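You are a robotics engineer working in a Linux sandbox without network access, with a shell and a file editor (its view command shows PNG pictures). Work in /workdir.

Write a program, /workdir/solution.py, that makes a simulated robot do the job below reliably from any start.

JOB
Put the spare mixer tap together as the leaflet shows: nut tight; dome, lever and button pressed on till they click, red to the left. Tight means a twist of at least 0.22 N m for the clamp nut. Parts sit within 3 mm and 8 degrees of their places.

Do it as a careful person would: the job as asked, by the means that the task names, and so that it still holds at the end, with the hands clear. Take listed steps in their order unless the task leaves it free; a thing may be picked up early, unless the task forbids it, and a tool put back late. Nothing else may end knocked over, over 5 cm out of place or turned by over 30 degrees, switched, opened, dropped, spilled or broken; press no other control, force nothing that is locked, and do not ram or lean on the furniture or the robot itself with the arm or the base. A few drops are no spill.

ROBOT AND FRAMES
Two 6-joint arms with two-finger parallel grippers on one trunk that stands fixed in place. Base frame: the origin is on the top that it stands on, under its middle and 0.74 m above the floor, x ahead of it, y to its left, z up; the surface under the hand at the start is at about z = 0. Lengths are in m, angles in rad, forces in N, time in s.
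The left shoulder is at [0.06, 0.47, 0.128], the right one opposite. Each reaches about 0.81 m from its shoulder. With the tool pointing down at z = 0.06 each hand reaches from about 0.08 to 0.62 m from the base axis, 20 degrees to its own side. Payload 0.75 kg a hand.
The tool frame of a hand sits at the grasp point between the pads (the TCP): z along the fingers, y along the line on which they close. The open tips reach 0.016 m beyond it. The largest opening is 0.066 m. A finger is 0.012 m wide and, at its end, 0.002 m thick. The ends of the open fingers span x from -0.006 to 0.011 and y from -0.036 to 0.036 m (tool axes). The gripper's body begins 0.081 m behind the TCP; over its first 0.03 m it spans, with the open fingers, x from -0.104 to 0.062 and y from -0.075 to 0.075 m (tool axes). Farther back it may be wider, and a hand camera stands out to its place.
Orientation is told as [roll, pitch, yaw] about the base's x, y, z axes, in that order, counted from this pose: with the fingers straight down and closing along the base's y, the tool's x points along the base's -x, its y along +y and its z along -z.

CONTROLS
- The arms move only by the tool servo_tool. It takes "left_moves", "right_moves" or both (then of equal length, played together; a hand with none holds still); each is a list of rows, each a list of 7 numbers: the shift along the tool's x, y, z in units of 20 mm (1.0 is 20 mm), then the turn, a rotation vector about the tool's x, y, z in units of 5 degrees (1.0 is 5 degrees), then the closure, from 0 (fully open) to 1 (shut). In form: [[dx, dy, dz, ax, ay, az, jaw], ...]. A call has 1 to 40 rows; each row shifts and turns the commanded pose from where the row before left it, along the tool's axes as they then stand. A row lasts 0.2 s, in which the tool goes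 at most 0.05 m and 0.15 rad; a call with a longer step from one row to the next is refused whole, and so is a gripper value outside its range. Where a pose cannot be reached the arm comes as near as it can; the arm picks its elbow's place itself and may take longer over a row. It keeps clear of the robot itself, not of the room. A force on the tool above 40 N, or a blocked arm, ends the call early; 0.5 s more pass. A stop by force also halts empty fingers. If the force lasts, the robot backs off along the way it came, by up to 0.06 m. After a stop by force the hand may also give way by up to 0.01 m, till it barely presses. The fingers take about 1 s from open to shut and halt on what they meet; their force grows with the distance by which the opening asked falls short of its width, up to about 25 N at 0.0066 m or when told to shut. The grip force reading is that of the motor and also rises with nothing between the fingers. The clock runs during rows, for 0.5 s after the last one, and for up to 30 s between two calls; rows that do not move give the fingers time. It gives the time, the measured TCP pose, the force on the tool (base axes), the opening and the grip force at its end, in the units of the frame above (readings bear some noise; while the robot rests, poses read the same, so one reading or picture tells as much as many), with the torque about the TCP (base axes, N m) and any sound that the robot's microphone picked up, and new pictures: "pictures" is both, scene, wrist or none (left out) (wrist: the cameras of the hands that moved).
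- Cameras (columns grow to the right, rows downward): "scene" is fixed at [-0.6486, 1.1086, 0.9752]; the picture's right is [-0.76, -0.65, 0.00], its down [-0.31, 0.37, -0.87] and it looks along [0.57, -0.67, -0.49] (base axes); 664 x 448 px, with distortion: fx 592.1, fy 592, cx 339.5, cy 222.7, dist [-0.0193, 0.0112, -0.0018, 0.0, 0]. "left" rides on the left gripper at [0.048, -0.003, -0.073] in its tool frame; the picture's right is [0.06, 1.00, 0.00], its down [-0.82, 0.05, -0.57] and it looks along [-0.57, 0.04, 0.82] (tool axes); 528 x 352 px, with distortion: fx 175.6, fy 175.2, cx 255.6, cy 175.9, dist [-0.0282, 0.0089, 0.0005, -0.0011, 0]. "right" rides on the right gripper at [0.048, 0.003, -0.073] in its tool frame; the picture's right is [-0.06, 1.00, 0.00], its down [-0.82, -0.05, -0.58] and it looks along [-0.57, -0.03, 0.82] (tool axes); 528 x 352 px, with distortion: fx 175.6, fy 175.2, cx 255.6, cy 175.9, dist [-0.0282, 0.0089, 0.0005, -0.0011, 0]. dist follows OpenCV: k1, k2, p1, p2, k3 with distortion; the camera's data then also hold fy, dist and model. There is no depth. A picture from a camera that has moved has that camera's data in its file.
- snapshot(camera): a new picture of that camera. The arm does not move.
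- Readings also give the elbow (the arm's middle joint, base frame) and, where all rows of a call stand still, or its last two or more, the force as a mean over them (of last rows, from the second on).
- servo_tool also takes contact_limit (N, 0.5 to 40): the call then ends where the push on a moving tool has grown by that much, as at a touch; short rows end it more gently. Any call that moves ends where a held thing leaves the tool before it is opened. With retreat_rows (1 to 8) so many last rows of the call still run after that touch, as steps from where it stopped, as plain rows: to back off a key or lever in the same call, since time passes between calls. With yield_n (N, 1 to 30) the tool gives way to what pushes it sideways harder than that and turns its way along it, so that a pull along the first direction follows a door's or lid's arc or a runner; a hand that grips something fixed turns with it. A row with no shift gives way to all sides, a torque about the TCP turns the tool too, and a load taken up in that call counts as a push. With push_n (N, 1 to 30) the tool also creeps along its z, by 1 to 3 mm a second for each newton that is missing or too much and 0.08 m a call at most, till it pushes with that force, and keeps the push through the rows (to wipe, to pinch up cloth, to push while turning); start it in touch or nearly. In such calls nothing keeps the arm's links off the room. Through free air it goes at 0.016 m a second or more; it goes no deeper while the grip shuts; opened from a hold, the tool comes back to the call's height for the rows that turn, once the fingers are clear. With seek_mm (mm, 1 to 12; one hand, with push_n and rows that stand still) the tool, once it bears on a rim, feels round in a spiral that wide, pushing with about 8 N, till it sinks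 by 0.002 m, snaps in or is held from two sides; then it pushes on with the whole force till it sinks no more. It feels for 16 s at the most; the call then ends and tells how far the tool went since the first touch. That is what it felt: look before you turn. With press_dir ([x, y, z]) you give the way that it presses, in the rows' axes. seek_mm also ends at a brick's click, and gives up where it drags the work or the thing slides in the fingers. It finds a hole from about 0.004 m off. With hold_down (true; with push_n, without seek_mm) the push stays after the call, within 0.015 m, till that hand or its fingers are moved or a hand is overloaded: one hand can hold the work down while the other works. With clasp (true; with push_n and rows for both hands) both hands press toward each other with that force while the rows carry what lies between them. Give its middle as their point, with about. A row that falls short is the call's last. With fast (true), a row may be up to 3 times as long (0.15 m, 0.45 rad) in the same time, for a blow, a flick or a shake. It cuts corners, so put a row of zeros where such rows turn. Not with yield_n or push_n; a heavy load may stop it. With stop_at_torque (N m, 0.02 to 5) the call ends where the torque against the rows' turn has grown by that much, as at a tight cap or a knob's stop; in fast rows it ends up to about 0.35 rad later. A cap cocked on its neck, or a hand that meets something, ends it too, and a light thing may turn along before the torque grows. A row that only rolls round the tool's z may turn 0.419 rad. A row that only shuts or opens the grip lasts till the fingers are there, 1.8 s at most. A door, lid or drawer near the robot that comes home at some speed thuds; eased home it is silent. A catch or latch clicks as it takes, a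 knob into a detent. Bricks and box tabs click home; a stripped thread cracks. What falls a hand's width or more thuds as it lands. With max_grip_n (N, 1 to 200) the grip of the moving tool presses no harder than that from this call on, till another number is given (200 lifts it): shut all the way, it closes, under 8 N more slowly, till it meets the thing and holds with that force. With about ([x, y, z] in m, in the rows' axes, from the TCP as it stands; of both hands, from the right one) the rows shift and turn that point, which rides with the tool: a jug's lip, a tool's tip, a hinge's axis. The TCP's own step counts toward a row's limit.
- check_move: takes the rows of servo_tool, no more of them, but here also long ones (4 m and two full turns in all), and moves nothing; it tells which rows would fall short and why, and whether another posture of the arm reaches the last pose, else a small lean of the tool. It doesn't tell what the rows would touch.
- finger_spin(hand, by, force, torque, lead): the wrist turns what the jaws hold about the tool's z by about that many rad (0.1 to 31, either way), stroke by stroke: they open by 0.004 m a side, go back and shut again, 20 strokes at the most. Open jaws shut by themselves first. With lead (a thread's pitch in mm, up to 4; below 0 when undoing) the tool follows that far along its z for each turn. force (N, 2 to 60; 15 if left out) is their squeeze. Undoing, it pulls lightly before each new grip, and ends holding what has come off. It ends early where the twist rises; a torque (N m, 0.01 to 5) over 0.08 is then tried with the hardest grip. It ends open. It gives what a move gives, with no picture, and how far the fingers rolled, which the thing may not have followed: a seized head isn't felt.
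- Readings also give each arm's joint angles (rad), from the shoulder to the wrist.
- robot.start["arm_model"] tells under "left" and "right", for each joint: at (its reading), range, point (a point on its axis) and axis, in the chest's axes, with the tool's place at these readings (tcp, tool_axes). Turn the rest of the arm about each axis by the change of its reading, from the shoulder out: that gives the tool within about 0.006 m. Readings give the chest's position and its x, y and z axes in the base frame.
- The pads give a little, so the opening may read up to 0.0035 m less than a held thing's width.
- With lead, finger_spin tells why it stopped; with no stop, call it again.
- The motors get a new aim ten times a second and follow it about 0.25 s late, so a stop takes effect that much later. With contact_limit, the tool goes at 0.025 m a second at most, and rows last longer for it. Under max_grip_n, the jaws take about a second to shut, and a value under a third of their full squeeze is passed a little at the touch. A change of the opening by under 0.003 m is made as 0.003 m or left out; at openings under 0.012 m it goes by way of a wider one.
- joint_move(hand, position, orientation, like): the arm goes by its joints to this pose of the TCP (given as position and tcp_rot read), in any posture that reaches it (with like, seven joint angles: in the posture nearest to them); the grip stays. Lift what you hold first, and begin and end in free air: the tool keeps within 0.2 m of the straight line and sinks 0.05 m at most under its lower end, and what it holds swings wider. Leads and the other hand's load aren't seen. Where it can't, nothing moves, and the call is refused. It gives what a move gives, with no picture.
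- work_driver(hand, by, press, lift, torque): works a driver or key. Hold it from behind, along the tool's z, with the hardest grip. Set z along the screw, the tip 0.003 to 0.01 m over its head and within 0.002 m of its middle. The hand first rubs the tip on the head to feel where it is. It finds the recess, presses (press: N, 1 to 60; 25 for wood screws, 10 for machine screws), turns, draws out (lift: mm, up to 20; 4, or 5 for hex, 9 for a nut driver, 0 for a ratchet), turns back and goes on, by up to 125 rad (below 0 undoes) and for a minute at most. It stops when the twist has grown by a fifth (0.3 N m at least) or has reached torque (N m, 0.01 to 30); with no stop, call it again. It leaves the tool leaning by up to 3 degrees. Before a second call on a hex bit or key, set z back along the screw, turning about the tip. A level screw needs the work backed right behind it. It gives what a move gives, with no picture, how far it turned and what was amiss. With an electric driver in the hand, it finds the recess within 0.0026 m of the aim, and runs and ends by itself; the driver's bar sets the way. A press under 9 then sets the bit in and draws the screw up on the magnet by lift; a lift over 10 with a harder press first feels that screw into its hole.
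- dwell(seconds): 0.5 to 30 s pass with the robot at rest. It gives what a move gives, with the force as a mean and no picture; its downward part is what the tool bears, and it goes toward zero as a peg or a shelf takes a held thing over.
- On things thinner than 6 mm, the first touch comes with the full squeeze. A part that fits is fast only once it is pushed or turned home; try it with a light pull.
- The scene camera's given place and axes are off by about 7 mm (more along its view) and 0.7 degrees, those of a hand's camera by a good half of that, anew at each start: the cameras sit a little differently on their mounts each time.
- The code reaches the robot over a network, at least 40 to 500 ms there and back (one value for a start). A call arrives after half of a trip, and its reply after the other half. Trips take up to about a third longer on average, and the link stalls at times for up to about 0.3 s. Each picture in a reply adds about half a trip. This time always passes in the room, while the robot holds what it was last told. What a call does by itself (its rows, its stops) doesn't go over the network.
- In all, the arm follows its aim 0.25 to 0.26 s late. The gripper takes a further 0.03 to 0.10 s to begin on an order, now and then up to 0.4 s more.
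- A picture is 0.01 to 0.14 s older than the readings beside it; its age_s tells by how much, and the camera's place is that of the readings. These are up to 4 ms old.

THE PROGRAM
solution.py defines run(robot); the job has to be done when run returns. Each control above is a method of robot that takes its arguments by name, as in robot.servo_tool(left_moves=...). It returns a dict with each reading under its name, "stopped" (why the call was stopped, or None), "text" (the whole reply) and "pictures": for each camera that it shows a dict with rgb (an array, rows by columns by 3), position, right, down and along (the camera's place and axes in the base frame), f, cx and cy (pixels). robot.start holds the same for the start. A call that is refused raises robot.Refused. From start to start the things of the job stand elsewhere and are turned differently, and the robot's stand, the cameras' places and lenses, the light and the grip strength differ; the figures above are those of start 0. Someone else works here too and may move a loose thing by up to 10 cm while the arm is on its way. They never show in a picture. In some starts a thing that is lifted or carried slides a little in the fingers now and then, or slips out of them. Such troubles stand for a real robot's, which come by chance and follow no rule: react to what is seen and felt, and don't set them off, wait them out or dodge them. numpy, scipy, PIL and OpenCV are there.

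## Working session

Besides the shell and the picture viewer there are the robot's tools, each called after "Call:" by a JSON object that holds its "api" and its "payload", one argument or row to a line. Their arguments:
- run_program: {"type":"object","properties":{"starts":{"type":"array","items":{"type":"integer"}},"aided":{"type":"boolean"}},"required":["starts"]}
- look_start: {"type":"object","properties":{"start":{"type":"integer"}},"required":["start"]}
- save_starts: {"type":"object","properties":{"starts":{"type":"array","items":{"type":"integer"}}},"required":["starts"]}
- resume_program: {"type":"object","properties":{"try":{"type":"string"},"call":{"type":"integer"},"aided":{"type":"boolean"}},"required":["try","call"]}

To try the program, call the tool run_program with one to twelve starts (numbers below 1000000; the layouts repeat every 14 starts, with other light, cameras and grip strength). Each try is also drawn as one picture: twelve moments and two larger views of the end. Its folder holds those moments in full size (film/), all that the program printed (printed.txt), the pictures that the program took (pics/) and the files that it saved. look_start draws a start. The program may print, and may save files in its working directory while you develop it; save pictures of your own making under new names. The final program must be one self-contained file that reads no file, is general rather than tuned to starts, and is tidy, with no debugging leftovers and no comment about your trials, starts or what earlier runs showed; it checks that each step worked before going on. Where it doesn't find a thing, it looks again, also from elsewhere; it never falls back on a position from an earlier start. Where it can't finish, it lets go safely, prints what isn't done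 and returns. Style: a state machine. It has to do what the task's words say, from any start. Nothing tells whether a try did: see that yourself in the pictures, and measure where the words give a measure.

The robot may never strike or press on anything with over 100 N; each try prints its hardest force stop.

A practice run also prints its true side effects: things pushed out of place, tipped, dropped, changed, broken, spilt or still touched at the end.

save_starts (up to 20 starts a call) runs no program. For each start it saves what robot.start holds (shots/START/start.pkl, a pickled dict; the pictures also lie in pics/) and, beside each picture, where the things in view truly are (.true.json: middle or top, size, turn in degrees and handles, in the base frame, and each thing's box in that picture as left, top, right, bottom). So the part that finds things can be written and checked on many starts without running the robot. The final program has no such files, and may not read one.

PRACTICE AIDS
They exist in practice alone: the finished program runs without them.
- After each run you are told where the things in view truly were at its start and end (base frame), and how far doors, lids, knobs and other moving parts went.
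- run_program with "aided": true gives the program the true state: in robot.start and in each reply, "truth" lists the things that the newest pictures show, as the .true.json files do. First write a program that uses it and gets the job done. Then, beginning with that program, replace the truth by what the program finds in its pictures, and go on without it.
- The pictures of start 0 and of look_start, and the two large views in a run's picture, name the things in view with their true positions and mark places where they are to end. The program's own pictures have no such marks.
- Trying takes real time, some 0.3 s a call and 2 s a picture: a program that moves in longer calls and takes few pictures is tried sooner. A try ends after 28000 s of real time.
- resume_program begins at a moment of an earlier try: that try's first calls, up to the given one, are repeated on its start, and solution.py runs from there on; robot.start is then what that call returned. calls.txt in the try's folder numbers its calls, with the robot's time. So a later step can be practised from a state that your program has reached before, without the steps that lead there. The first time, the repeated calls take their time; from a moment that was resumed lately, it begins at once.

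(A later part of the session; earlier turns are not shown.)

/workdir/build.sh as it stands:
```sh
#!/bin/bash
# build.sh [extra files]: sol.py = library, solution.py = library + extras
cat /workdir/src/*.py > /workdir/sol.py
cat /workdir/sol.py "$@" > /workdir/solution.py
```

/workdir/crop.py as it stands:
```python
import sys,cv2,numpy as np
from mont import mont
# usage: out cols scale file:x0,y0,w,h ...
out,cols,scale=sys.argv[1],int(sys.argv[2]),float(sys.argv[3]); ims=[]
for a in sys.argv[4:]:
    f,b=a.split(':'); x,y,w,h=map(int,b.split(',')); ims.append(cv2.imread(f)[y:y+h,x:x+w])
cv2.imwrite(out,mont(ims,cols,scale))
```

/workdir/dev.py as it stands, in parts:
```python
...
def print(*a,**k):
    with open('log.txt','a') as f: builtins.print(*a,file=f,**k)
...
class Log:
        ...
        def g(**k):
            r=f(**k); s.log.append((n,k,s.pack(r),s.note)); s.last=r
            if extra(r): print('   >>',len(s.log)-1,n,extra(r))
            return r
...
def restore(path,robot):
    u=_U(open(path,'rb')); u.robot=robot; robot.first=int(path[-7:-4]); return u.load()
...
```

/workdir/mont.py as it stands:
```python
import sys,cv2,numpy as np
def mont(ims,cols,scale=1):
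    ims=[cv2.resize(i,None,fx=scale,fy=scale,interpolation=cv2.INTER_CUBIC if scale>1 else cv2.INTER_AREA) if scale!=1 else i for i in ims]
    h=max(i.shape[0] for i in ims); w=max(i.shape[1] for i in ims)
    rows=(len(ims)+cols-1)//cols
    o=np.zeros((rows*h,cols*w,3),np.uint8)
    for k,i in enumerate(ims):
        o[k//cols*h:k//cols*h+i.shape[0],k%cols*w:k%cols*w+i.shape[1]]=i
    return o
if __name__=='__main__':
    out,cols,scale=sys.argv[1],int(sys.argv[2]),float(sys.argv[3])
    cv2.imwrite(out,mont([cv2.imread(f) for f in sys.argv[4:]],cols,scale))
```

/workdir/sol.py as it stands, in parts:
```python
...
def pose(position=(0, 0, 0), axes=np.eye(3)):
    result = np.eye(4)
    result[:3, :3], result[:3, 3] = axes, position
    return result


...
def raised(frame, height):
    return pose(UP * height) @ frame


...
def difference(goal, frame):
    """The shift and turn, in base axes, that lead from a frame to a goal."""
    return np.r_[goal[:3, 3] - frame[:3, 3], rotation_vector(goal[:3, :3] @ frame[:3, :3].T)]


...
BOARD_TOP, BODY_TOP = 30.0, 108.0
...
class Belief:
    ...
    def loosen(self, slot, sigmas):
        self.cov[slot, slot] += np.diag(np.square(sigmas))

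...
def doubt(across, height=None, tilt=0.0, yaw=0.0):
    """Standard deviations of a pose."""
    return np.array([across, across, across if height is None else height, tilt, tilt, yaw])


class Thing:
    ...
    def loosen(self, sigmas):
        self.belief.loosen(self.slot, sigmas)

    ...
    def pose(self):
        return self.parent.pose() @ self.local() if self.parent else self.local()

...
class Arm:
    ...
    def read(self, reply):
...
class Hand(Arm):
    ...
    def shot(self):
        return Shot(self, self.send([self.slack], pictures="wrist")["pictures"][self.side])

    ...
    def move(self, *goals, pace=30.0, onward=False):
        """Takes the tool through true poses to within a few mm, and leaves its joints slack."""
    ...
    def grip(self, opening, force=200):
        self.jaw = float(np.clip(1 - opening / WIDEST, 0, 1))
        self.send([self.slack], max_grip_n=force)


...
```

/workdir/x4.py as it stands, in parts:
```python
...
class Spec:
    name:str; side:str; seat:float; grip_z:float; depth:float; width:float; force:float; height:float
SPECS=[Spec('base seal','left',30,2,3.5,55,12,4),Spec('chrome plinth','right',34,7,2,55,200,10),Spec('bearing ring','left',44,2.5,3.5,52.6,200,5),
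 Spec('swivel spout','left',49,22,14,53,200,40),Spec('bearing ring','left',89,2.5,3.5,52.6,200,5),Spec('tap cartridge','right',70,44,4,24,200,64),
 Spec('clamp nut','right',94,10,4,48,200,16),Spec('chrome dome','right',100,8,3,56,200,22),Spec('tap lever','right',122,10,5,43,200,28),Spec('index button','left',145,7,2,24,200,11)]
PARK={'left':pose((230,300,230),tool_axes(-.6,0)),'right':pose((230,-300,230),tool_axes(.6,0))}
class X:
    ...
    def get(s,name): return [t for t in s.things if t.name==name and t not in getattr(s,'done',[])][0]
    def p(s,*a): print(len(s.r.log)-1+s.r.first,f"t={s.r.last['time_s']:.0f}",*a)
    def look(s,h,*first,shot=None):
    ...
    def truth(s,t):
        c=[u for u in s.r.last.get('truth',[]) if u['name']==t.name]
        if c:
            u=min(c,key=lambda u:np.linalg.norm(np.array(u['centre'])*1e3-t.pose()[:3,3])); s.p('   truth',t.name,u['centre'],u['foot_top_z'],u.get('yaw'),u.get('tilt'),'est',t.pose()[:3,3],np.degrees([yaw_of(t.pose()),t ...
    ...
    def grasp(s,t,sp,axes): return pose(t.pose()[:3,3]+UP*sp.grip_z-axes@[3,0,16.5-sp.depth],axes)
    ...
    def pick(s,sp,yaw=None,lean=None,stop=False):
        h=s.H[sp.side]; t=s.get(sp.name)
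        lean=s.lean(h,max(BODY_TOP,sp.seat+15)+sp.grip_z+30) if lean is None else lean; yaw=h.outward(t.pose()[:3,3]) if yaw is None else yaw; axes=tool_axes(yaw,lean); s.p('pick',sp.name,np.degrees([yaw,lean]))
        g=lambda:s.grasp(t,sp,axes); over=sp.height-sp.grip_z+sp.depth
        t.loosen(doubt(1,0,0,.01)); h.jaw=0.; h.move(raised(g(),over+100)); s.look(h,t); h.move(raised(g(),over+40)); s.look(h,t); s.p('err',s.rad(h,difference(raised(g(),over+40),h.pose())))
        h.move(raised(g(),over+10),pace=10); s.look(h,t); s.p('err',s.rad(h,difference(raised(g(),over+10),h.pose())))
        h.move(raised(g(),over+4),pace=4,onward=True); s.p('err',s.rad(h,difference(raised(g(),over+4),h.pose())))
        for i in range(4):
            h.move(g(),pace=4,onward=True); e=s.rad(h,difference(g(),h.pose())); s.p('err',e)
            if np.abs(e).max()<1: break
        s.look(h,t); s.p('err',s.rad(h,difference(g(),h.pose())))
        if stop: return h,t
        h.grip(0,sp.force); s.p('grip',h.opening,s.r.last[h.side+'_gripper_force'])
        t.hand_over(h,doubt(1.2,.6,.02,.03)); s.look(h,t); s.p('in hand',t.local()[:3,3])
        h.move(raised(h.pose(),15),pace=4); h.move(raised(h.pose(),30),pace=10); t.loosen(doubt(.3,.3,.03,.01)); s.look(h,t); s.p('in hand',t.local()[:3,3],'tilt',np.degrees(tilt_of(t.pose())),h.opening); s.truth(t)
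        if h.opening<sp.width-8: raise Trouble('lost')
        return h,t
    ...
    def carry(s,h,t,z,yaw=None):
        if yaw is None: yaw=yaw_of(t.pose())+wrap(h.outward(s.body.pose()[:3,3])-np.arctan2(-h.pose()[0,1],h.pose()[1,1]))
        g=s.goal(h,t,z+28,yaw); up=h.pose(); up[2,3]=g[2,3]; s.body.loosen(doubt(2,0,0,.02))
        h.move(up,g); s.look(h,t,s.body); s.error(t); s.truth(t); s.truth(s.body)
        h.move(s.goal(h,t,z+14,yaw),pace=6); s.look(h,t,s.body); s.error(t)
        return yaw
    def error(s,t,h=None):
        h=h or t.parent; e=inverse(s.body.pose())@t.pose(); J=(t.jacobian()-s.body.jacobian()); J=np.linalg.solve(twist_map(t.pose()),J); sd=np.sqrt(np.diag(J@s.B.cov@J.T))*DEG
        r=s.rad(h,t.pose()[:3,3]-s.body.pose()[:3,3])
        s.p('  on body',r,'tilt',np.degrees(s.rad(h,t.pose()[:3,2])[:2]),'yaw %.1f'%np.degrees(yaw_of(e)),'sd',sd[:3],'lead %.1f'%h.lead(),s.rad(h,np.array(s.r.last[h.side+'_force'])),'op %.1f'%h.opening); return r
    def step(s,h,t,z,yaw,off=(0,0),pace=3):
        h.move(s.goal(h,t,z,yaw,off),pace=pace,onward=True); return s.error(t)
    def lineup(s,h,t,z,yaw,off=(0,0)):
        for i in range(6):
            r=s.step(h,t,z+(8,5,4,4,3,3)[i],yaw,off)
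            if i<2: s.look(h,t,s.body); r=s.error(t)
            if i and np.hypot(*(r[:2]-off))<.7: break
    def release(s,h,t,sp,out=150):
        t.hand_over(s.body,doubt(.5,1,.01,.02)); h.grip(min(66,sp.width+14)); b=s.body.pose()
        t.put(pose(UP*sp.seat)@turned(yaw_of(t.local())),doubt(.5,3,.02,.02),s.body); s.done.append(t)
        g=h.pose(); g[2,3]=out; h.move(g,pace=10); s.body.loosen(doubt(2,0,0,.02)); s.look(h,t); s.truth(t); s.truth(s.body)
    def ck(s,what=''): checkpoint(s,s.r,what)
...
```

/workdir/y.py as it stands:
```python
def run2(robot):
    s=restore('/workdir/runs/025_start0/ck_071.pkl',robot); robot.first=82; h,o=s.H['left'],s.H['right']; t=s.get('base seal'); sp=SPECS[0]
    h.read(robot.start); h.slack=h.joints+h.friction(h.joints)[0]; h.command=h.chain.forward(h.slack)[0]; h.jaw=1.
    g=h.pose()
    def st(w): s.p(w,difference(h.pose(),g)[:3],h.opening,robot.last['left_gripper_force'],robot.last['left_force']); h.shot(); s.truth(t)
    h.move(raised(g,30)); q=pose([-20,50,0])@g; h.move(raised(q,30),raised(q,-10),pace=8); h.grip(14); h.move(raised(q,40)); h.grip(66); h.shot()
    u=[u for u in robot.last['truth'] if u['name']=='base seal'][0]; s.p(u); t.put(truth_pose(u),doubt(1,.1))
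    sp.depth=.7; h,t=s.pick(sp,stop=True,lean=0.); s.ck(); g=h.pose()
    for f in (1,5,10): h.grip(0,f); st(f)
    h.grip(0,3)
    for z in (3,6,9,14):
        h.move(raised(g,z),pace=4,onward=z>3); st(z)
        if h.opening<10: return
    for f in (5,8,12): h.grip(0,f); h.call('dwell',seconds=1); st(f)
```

Call:
{"api": "resume_program", "payload": {
  "try": "025_start0",
  "call": 82,
  "aided": true
}}

```text
start 0: the program ran to its end; ended at 164 s after 27 calls; force stops 5, the hardest at 53 N; side effects: none; picture: runs/027_start0/film.png
truly, at the start (base frame, m): tap body middle [0.352, -0.004, 0.054], turned -153.0 degrees; base seal middle [0.241, 0.176, 0.014], turned -89.0 degrees; chrome plinth middle [0.249, -0.229, 0.009], turned -91.0 degrees; bearing ring middle [0.329, 0.177, 0.015], turned -89.0 degrees; swivel spout middle [0.36, 0.266, 0.033], turned -89.0 degrees; bearing ring middle [0.417, 0.179, 0.015], turned -89.0 degrees; tap cartridge middle [0.422, -0.32, 0.036], turned -91.0 degrees; clamp nut middle [0.337, -0.23, 0.012], turned -91.0 degrees; chrome dome middle [0.425, -0.232, 0.015], turned -91.0 degrees; tap lever middle [0.288, -0.318, 0.018], turned -91.0 degrees; index button middle [0.2, 0.373, 0.006], turned -87.0 degrees; green tray middle [0.328, 0.221, 0.013], turned -89.0 degrees; yellow tray middle [0.336, -0.274, 0.006], turned -91.0 degrees; tap leaflet middle [0.607, 0.014, 0.133], turned -90.0 degrees
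truly, at the end (base frame, m): tap body middle [0.352, -0.004, 0.054], turned -153.0 degrees; base seal middle [0.245, 0.238, 0.006], turned -85.0 degrees; chrome plinth middle [0.249, -0.229, 0.009], turned -91.0 degrees; bearing ring middle [0.333, 0.175, 0.015], turned -89.0 degrees; swivel spout middle [0.37, 0.267, 0.033], turned -91.0 degrees; bearing ring middle [0.422, 0.175, 0.015], turned -90.0 degrees; tap cartridge middle [0.422, -0.32, 0.036], turned -91.0 degrees; clamp nut middle [0.337, -0.23, 0.012], turned -91.0 degrees; chrome dome middle [0.425, -0.232, 0.015], turned -91.0 degrees; tap lever middle [0.288, -0.318, 0.018], turned -91.0 degrees; green tray middle [0.333, 0.219, 0.013], turned -89.0 degrees; yellow tray middle [0.336, -0.274, 0.006], turned -91.0 degrees; yellow tea towel middle [0.288, -0.587, 0.028], its own corners [[0.285, -0.63, 0.001], [0.256, -0.708, 0.001], [0.338, -0.592, 0.001], [0.334, -0.453, 0.001]], 19% lying open; tap leaflet middle [0.607, 0.014, 0.133], turned -90.0 degrees
```

```bash
cd /workdir; d=$(ls -d runs/027*); grep -v -e look $d/log.txt | cut -c1-130;  python3 crop.py v/a.png 4 3 $(ls $d/pics/*left.png | tail -8 | sed 's/$/:185,95,140,110/')
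```

```text
88 t=134 {'name': 'base seal', 'centre': [0.24, 0.241, 0.006], 'size': [0.054, 0.054, 0.004], 'yaw': -85.0, 'tilt': 0, 'foot_top_z
88 t=134 pick base seal [-51.8   0. ]
92 t=139 err [-1.03  1.9  -2.69]
94 t=142 err [-2.13  2.98 -7.88]
   >> 13 servo_tool ['stopped in row 5 (left hand): the force on the tool passed its limit at 40 N (the readings are from after th
95 t=144 err [ -4.26   1.99 -13.72]
   >> 14 servo_tool ['stopped in row 5 (left hand): the force on the tool passed its limit at 47 N (the readings are from after th
96 t=145 err [ -6.23   1.35 -20.53]
   >> 15 servo_tool ['stopped in row 6 (left hand): the force on the tool passed its limit at 47 N (the readings are from after th
97 t=147 err [ -6.28   1.28 -20.52]
   >> 16 servo_tool ['stopped in row 6 (left hand): the force on the tool passed its limit at 46 N (the readings are from after th
98 t=149 err [ -6.42   1.25 -20.51]
   >> 17 servo_tool ['stopped in row 6 (left hand): the force on the tool passed its limit at 53 N (the readings are from after th
99 t=150 err [ -6.48   1.18 -20.49]
100 t=151 err [ -6.59   1.13 -20.62]
CHECKPOINT 100 
101 t=156 1 [-0.09  0.22 -0.1 ] 0.0 8.5 [-1.0, 0.6, 1.8]
102 t=157    truth base seal [0.245, 0.238, 0.006] [0.004, 0.008] -85.0 0 est [240.47 240.18   3.99] [-85.   0.]
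103 t=158 5 [-0.09  0.22 -0.2 ] 0.0 8.3 [-0.7, 0.9, 0.9]
104 t=159    truth base seal [0.245, 0.238, 0.006] [0.004, 0.008] -85.0 0 est [240.47 240.18   3.99] [-85.   0.]
105 t=160 10 [-0.1   0.32 -0.19] 0.0 8.0 [-0.6, 0.9, 1.6]
106 t=161    truth base seal [0.245, 0.238, 0.006] [0.004, 0.008] -85.0 0 est [240.47 240.18   3.99] [-85.   0.]
108 t=163 3 [-2.12  1.01 -0.06] 0.0 8.5 [1.1, -0.1, -2.3]
109 t=164    truth base seal [0.245, 0.238, 0.006] [0.004, 0.008] -85.0 0 est [240.47 240.18   3.99] [-85.   0.]
```

View /workdir/v/a.png

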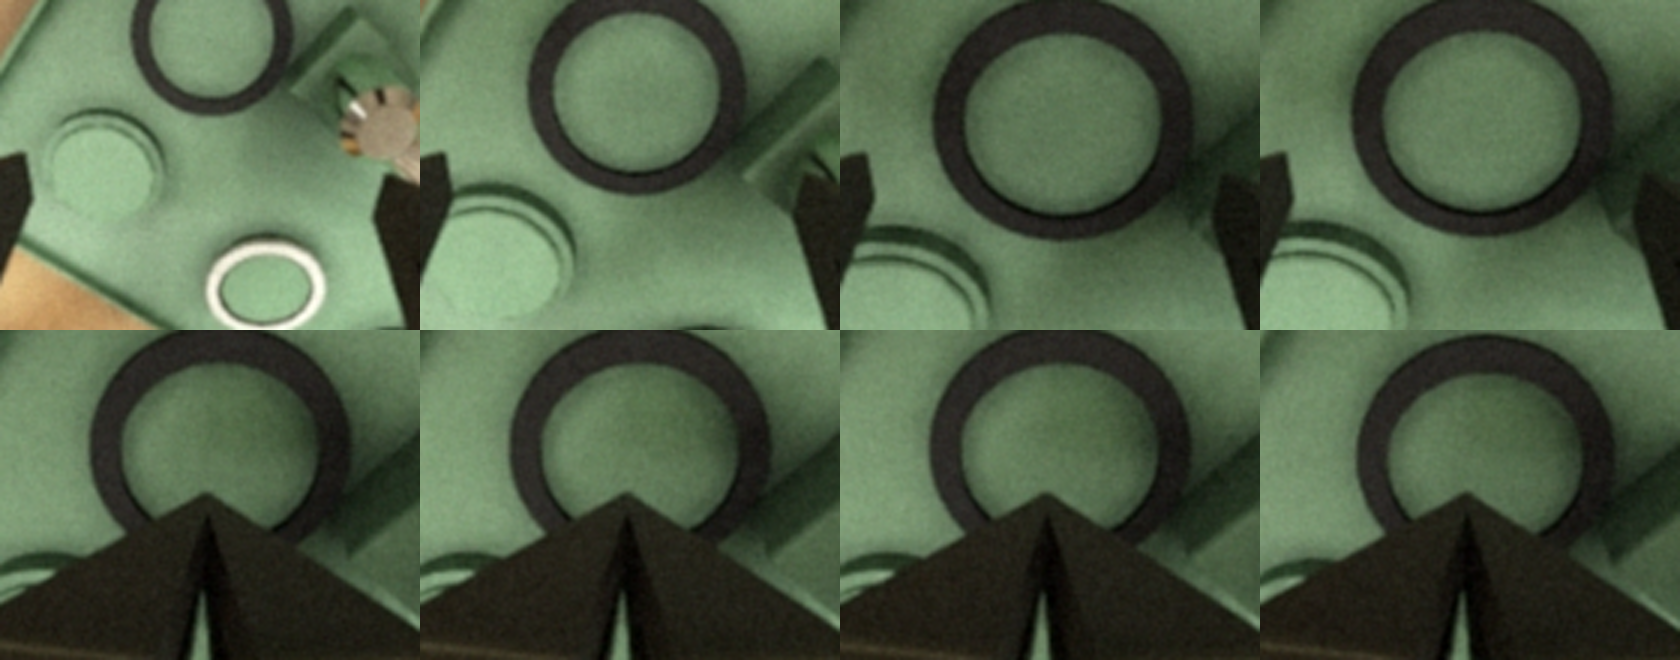

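```bash
cd /workdir && sed -i 's/stop=True,lean=0.)/stop=True,lean=0.,yaw=.35)/' y.py && ./build.sh dev.py x4.py y.py
```

```text
(no output)
```

Call:
{"api": "resume_program", "payload": {
  "try": "025_start0",
  "call": 82,
  "aided": true
}}

```text
start 0: the program ran to its end; ended at 178 s after 40 calls; force stops 0; side effects: mixer seal is still touched; picture: runs/028_start0/film.png
truly, at the start (base frame, m): tap body middle [0.352, -0.004, 0.054], turned -153.0 degrees; base seal middle [0.241, 0.176, 0.014], turned -89.0 degrees; chrome plinth middle [0.249, -0.229, 0.009], turned -91.0 degrees; bearing ring middle [0.329, 0.177, 0.015], turned -89.0 degrees; swivel spout middle [0.36, 0.266, 0.033], turned -89.0 degrees; bearing ring middle [0.417, 0.179, 0.015], turned -89.0 degrees; tap cartridge middle [0.422, -0.32, 0.036], turned -91.0 degrees; clamp nut middle [0.337, -0.23, 0.012], turned -91.0 degrees; chrome dome middle [0.425, -0.232, 0.015], turned -91.0 degrees; tap lever middle [0.288, -0.318, 0.018], turned -91.0 degrees; index button middle [0.2, 0.373, 0.006], turned -87.0 degrees; green tray middle [0.328, 0.221, 0.013], turned -89.0 degrees; yellow tray middle [0.336, -0.274, 0.006], turned -91.0 degrees; tap leaflet middle [0.607, 0.014, 0.133], turned -90.0 degrees
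truly, at the end (base frame, m): tap body middle [0.352, -0.004, 0.054], turned -153.0 degrees; base seal middle [0.237, 0.239, 0.021], turned -99.0 degrees; chrome plinth middle [0.249, -0.229, 0.009], turned -91.0 degrees; bearing ring middle [0.328, 0.177, 0.015], turned -89.0 degrees; swivel spout middle [0.36, 0.266, 0.033], turned -89.0 degrees; bearing ring middle [0.417, 0.177, 0.015], turned -90.0 degrees; tap cartridge middle [0.422, -0.32, 0.036], turned -91.0 degrees; clamp nut middle [0.337, -0.23, 0.012], turned -91.0 degrees; chrome dome middle [0.425, -0.232, 0.015], turned -91.0 degrees; tap lever middle [0.288, -0.318, 0.018], turned -91.0 degrees; index button middle [0.2, 0.373, 0.006], turned -87.0 degrees; green tray middle [0.328, 0.221, 0.013], turned -89.0 degrees; yellow tray middle [0.336, -0.274, 0.006], turned -91.0 degrees; yellow tea towel middle [0.288, -0.587, 0.028], its own corners [[0.285, -0.63, 0.001], [0.256, -0.708, 0.001], [0.338, -0.592, 0.001], [0.334, -0.453, 0.001]], 19% lying open; tap leaflet middle [0.607, 0.014, 0.133], turned -90.0 degrees
```

```bash
cd /workdir; d=$(ls -d runs/028*); grep -v -e look $d/log.txt | cut -c1-130;  python3 crop.py v/a.png 4 3 $(ls $d/pics/*left.png | tail -8 | sed 's/$/:185,85,140,110/')
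```

```text
88 t=134 {'name': 'base seal', 'centre': [0.24, 0.241, 0.006], 'size': [0.054, 0.054, 0.004], 'yaw': -86.0, 'tilt': 0, 'foot_top_z
88 t=134 pick base seal [20.05  0.  ]
92 t=141 err [-1.21  1.84 -2.18]
94 t=144 err [-0.82  1.26 -1.39]
95 t=146 err [ 0.23 -0.45 -0.66]
96 t=148 err [-1.03  0.2   0.84]
97 t=149 err [0.19 0.18 0.82]
98 t=150 err [0.16 0.23 0.69]
CHECKPOINT 98 
99 t=152 1 [-0.  0. -0.] 43.8 1.1 [0.3, -0.4, 0.1]
100 t=153    truth base seal [0.24, 0.241, 0.006] [0.004, 0.008] -86.0 0 est [240.19 239.85   3.98] [-86.   0.]
101 t=154 5 [-0.   0.   0.1] 30.099999999999998 5.2 [1.4, -1.1, -0.8]
102 t=155    truth base seal [0.238, 0.24, 0.006] [0.004, 0.008] -95.0 0 est [240.19 239.85   3.98] [-86.   0.]
103 t=156 10 [-0.01  0.11  0.09] 27.2 9.0 [1.7, -1.7, 0.0]
104 t=157    truth base seal [0.237, 0.24, 0.006] [0.004, 0.008] -99.0 0 est [240.19 239.85   3.98] [-86.   0.]
106 t=160 3 [-1.42 -0.1   1.7 ] 30.099999999999998 4.5 [1.4, 0.0, -4.2]
107 t=160    truth base seal [0.235, 0.239, 0.008] [0.006, 0.01] -99.0 0 est [240.19 239.85   3.98] [-86.   0.]
108 t=162 6 [-0.51 -1.39  6.24] 30.099999999999998 4.3 [2.5, -0.6, -3.2]
109 t=163    truth base seal [0.236, 0.238, 0.012] [0.01, 0.015] -99.0 0 est [240.19 239.85   3.98] [-86.   0.]
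110 t=164 9 [0.81 0.16 9.49] 30.099999999999998 4.4 [0.2, -1.3, -4.3]
111 t=165    truth base seal [0.237, 0.24, 0.016] [0.013, 0.018] -99.0 0 est [240.19 239.85   3.98] [-86.   0.]
112 t=167 14 [-0.72  0.84 13.89] 30.099999999999998 4.8 [-4.8, 5.7, -5.6]
113 t=167    truth base seal [0.236, 0.24, 0.02] [0.018, 0.022] -99.0 0 est [240.19 239.85   3.98] [-86.   0.]
115 t=170 5 [-0.02  0.14 14.28] 30.099999999999998 4.4 [-1.0, 2.7, -1.9]
116 t=171    truth base seal [0.237, 0.24, 0.021] [0.018, 0.023] -99.0 0 est [240.19 239.85   3.98] [-86.   0.]
118 t=174 8 [ 0.27 -0.26 14.77] 28.5 5.9 [-1.0, 2.3, -2.4]
119 t=175    truth base seal [0.237, 0.239, 0.021] [0.019, 0.023] -99.0 0 est [240.19 239.85   3.98] [-86.   0.]
121 t=178 12 [ 0.66 -0.35 15.16] 26.599999999999998 11.0 [-0.5, 2.0, -1.0]
122 t=178    truth base seal [0.237, 0.239, 0.021] [0.019, 0.023] -99.0 0 est [240.19 239.85   3.98] [-86.   0.]
```

View /workdir/v/a.png

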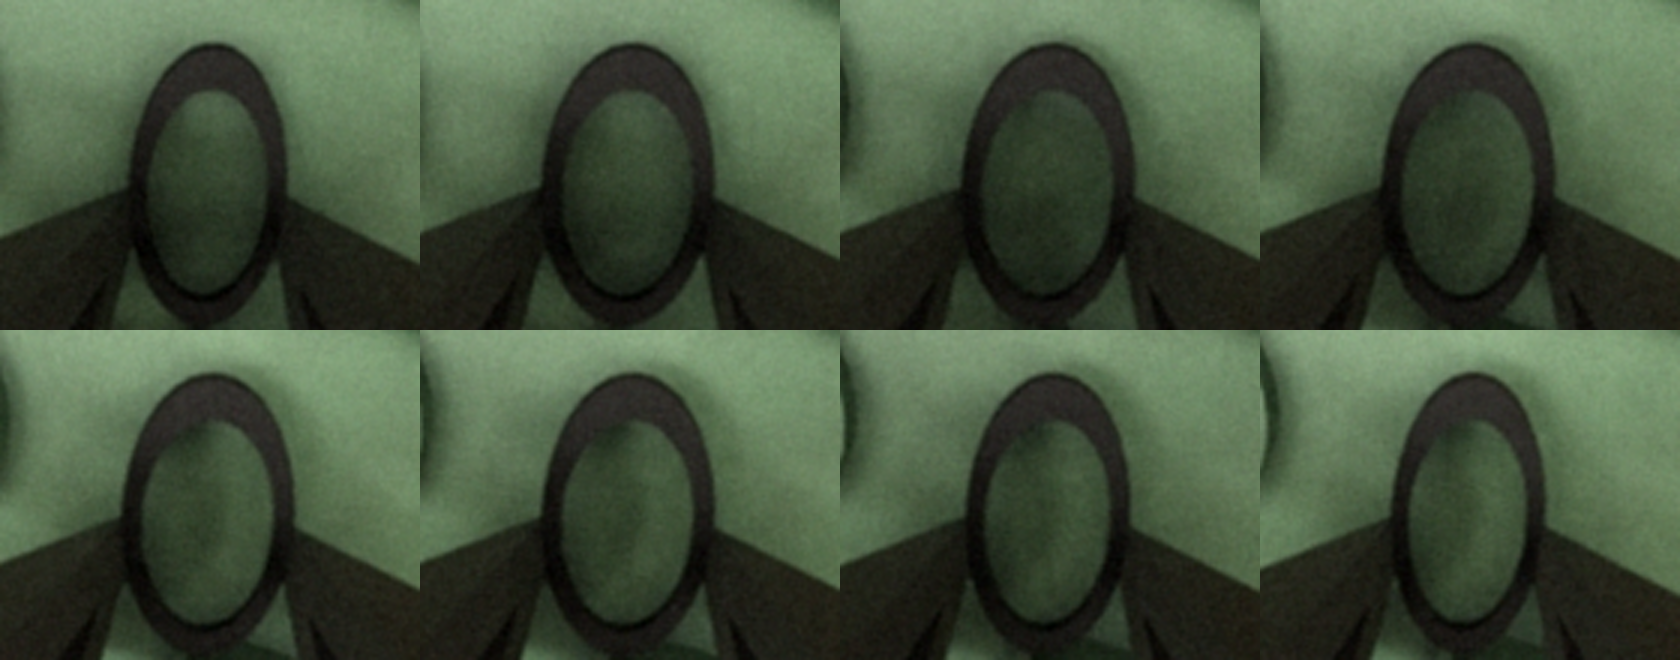

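```bash
cd /workdir && cat > y.py <<'EOF'
def run2(robot):
    s=restore('/workdir/runs/025_start0/ck_071.pkl',robot); h,o=s.H['left'],s.H['right']; t=s.get('base seal'); sp=SPECS[0]
    sp.depth=6; g=s.grasp(t,sp,h.pose()[:3,:3])
    def st(w): s.p(w,difference(h.pose(),g)[:3],h.opening,robot.last['left_gripper_force'],robot.last['left_force']); h.shot(); s.truth(t)
    for w in (53,52,51,49.5):
        h.grip(w); st('grip %.1f'%w)
        for z in (3,8,16):
            h.move(raised(g,z),pace=4,onward=z>3); st(z)
        u=[u for u in robot.last['truth'] if u['name']=='base seal'][0]
        if u['centre'][2]>.02: s.ck(); return
        h.grip(66); s.look(h,t); g=s.grasp(t,sp,g[:3,:3]); h.move(raised(g,6),pace=4); h.move(g,pace=4,onward=True)
EOF
./build.sh dev.py x4.py y.py; python3 -c "import solution"
```

```text
(no output)
```

Call:
{"api": "resume_program", "payload": {
  "try": "025_start0",
  "call": 71,
  "aided": true
}}

```text
start 0: the program ran to its end; ended at 118 s after 8 calls; force stops 0; side effects: mixer seal is still touched; picture: runs/029_start0/film.png
truly, at the start (base frame, m): tap body middle [0.352, -0.004, 0.054], turned -153.0 degrees; base seal middle [0.241, 0.176, 0.014], turned -89.0 degrees; chrome plinth middle [0.249, -0.229, 0.009], turned -91.0 degrees; bearing ring middle [0.329, 0.177, 0.015], turned -89.0 degrees; swivel spout middle [0.36, 0.266, 0.033], turned -89.0 degrees; bearing ring middle [0.417, 0.179, 0.015], turned -89.0 degrees; tap cartridge middle [0.422, -0.32, 0.036], turned -91.0 degrees; clamp nut middle [0.337, -0.23, 0.012], turned -91.0 degrees; chrome dome middle [0.425, -0.232, 0.015], turned -91.0 degrees; tap lever middle [0.288, -0.318, 0.018], turned -91.0 degrees; index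 button middle [0.2, 0.373, 0.006], turned -87.0 degrees; green tray middle [0.328, 0.221, 0.013], turned -89.0 degrees; yellow tray middle [0.336, -0.274, 0.006], turned -91.0 degrees; tap leaflet middle [0.607, 0.014, 0.133], turned -90.0 degrees
truly, at the end (base frame, m): tap body middle [0.352, -0.004, 0.054], turned -153.0 degrees; base seal middle [0.241, 0.175, 0.025], turned -89.0 degrees; chrome plinth middle [0.249, -0.229, 0.009], turned -91.0 degrees; bearing ring middle [0.328, 0.177, 0.015], turned -89.0 degrees; swivel spout middle [0.359, 0.266, 0.033], turned -89.0 degrees; bearing ring middle [0.417, 0.177, 0.015], turned -90.0 degrees; tap cartridge middle [0.422, -0.32, 0.036], turned -91.0 degrees; clamp nut middle [0.337, -0.23, 0.012], turned -91.0 degrees; chrome dome middle [0.425, -0.232, 0.015], turned -91.0 degrees; tap lever middle [0.288, -0.318, 0.018], turned -91.0 degrees; green tray middle [0.328, 0.221, 0.013], turned -89.0 degrees; yellow tray middle [0.336, -0.274, 0.006], turned -91.0 degrees; yellow tea towel middle [0.288, -0.587, 0.028], its own corners [[0.285, -0.63, 0.001], [0.256, -0.708, 0.001], [0.338, -0.592, 0.001], [0.334, -0.453, 0.001]], 19% lying open; tap leaflet middle [0.607, 0.014, 0.133], turned -90.0 degrees
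```

```bash
cd /workdir; d=$(ls -d runs/029*); grep -v -e look $d/log.txt | cut -c1-100
```

```text
72 t=110 grip 53.0 [0.45 0.74 0.04] 53.8 2.2 [0.9, -0.4, 0.1]
73 t=110    truth base seal [0.241, 0.176, 0.014] [0.012, 0.016] -89.0 0 est [241.2  175.74  11.8 ] 
74 t=112 3 [-0.29  0.17  1.46] 53.8 2.0 [0.1, 2.2, -3.1]
75 t=113    truth base seal [0.241, 0.176, 0.015] [0.013, 0.017] -89.0 0 est [241.2  175.74  11.8 ] 
76 t=114 8 [0.44 0.94 8.17] 53.1 0.0 [0.5, 2.5, -4.9]
77 t=115    truth base seal [0.241, 0.176, 0.017] [0.015, 0.019] -89.0 0 est [241.2  175.74  11.8 ] 
78 t=117 16 [-0.03 -0.06 16.36] 53.1 0.5 [1.1, -2.6, -2.1]
79 t=118    truth base seal [0.241, 0.175, 0.025] [0.023, 0.027] -89.0 0 est [241.2  175.74  11.8 ] 
CHECKPOINT 79 
```

```bash
cd /workdir && python3 - <<'EOF'
s=open('x4.py').read()
s=s.replace("Spec('base seal','left',30,2,3.5,55,12,4)","Spec('base seal','left',30,2,6,55,0,4)").replace("2.5,3.5,52.6,200,5","2.5,4.5,52.6,15,5")
s=s.replace("        h.grip(0,sp.force); s.p('grip'","""        if sp.force: h.grip(0,sp.force)
        else: h.grip(0,3); w=h.opening; h.grip(w+5); h.grip(w-1); s.p('soft',w)
        s.p('grip'""")
s=s.replace("h.move(raised(h.pose(),15),pace=4); h.move(raised(h.pose(),30),pace=10); t.loosen(doubt(.3,.3,.03,.01))","g=h.pose(); h.move(raised(g,7),pace=3 if sp.force else .5); h.move(raised(g,45),pace=10,onward=True); t.loosen(doubt(.3,.3 if sp.force else 2,.03,.01))")
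open('x4.py','w').write(s)
EOF
cat > y.py <<'EOF'
def run2(robot):
    s=X(robot)
    for sp in SPECS[:3]:
        o='left' if sp.side=='right' else 'right'; s.H[o].move(PARK[o])
        h,t=s.pick(sp); yaw=s.carry(h,t,BODY_TOP); s.lineup(h,t,BODY_TOP,yaw); s.ck(sp.name+' lined up')
        r=s.step(h,t,BODY_TOP-2,yaw); h.shot(); s.truth(t); r=s.step(h,t,BODY_TOP-7,yaw); t.loosen(doubt(.3,3,.1)); s.look(h,t); s.truth(t); r=s.error(t)
        if r[2]>BODY_TOP-3: print('BLOCKED'); return
        for z in np.linspace(BODY_TOP-16,sp.seat+sp.depth-sp.grip_z+2,6):
            r=s.step(h,t,z,yaw,pace=4); t.loosen(doubt(.3,3,.1)); s.look(h,t); s.truth(t); r=s.error(t)
            if r[2]>z+7: print('STUCK'); return
        s.release(h,t,sp); s.ck(sp.name+' done')
EOF
./build.sh dev.py x4.py y.py; python3 -c "import solution"
```

```text
(no output)
```

Call:
{"api": "run_program", "payload": {
  "starts": [0,1],
  "aided": true
}}

```text
start 0: the program ran to its end; ended at 67 s after 43 calls; force stops 0; side effects: mixer body is still touched; picture: runs/030_start0/film.png
truly, at the start (base frame, m): tap body middle [0.352, -0.004, 0.054], turned -153.0 degrees; base seal middle [0.241, 0.176, 0.014], turned -89.0 degrees; chrome plinth middle [0.249, -0.229, 0.009], turned -91.0 degrees; bearing ring middle [0.329, 0.177, 0.015], turned -89.0 degrees; swivel spout middle [0.36, 0.266, 0.033], turned -89.0 degrees; bearing ring middle [0.417, 0.179, 0.015], turned -89.0 degrees; tap cartridge middle [0.422, -0.32, 0.036], turned -91.0 degrees; clamp nut middle [0.337, -0.23, 0.012], turned -91.0 degrees; chrome dome middle [0.425, -0.232, 0.015], turned -91.0 degrees; tap lever middle [0.288, -0.318, 0.018], turned -91.0 degrees; index button middle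 [0.2, 0.373, 0.006], turned -87.0 degrees; green tray middle [0.328, 0.221, 0.013], turned -89.0 degrees; yellow tray middle [0.336, -0.274, 0.006], turned -91.0 degrees; tap leaflet middle [0.607, 0.014, 0.133], turned -90.0 degrees
truly, at the end (base frame, m): tap body middle [0.352, -0.004, 0.054], turned -153.0 degrees; base seal middle [0.239, 0.178, 0.014], turned -89.0 degrees; chrome plinth middle [0.249, -0.229, 0.009], turned -91.0 degrees; bearing ring middle [0.328, 0.178, 0.015], turned -89.0 degrees; swivel spout middle [0.359, 0.267, 0.033], turned -89.0 degrees; bearing ring middle [0.416, 0.179, 0.015], turned -89.0 degrees; tap cartridge middle [0.422, -0.32, 0.036], turned -91.0 degrees; clamp nut middle [0.337, -0.23, 0.012], turned -91.0 degrees; chrome dome middle [0.425, -0.232, 0.015], turned -91.0 degrees; tap lever middle [0.288, -0.318, 0.018], turned -91.0 degrees; green tray middle [0.328, 0.222, 0.013], turned -89.0 degrees; tap leaflet middle [0.607, 0.014, 0.133], turned -90.0 degrees; yellow tray middle [0.336, -0.274, 0.006], turned -91.0 degrees; yellow tea towel middle [0.288, -0.587, 0.028], its own corners [[0.285, -0.63, 0.001], [0.256, -0.708, 0.001], [0.338, -0.592, 0.001], [0.334, -0.453, 0.001]], 19% lying open

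start 1: the program ran to its end; ended at 216 s after 132 calls; force stops 0; side effects: none; picture: runs/030_start1/film.png
truly, at the start (base frame, m): tap body middle [0.29, -0.002, 0.054], turned 135.0 degrees; base seal middle [0.249, 0.197, 0.014], turned -91.0 degrees; chrome plinth middle [0.252, -0.218, 0.009], turned -89.0 degrees; bearing ring middle [0.337, 0.196, 0.015], turned -91.0 degrees; swivel spout middle [0.371, 0.283, 0.033], turned -91.0 degrees; bearing ring middle [0.425, 0.194, 0.015], turned -91.0 degrees; tap cartridge middle [0.428, -0.303, 0.036], turned -89.0 degrees; clamp nut middle [0.34, -0.216, 0.012], turned -89.0 degrees; chrome dome middle [0.428, -0.214, 0.015], turned -89.0 degrees; tap lever middle [0.294, -0.305, 0.018], turned -89.0 degrees; index button middle [0.26, 0.381, 0.006], turned 152.0 degrees; yellow tray middle [0.341, -0.26, 0.006], turned -89.0 degrees; green tray middle [0.337, 0.24, 0.013], turned -91.0 degrees; tap leaflet middle [0.604, -0.001, 0.133], turned -90.0 degrees; yellow tea towel middle [0.288, -0.587, 0.028], its own corners [[0.285, -0.63, 0.001], [0.256, -0.708, 0.001], [0.338, -0.592, 0.001], [0.334, -0.452, 0.001]], 19% lying open
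truly, at the end (base frame, m): tap body middle [0.29, -0.002, 0.054], turned 135.0 degrees; base seal middle [0.385, 0.162, 0.011], turned 60.0 degrees; chrome plinth middle [0.29, -0.002, 0.037], turned -80.0 degrees; bearing ring middle [0.29, -0.002, 0.045], turned -112.0 degrees; swivel spout middle [0.371, 0.284, 0.033], turned -91.0 degrees; bearing ring middle [0.426, 0.196, 0.015], turned -90.0 degrees; tap cartridge middle [0.428, -0.303, 0.036], turned -89.0 degrees; clamp nut middle [0.34, -0.216, 0.012], turned -89.0 degrees; chrome dome middle [0.428, -0.214, 0.015], turned -89.0 degrees; tap lever middle [0.294, -0.305, 0.018], turned -89.0 degrees; index button middle [0.26, 0.381, 0.006], turned 152.0 degrees; yellow tray middle [0.341, -0.26, 0.006], turned -89.0 degrees; green tray middle [0.337, 0.241, 0.013], turned -91.0 degrees; tap leaflet middle [0.604, -0.001, 0.133], turned -90.0 degrees; yellow tea towel middle [0.288, -0.587, 0.028], its own corners [[0.285, -0.63, 0.001], [0.256, -0.708, 0.001], [0.338, -0.592, 0.001], [0.334, -0.452, 0.001]], 19% lying open
```

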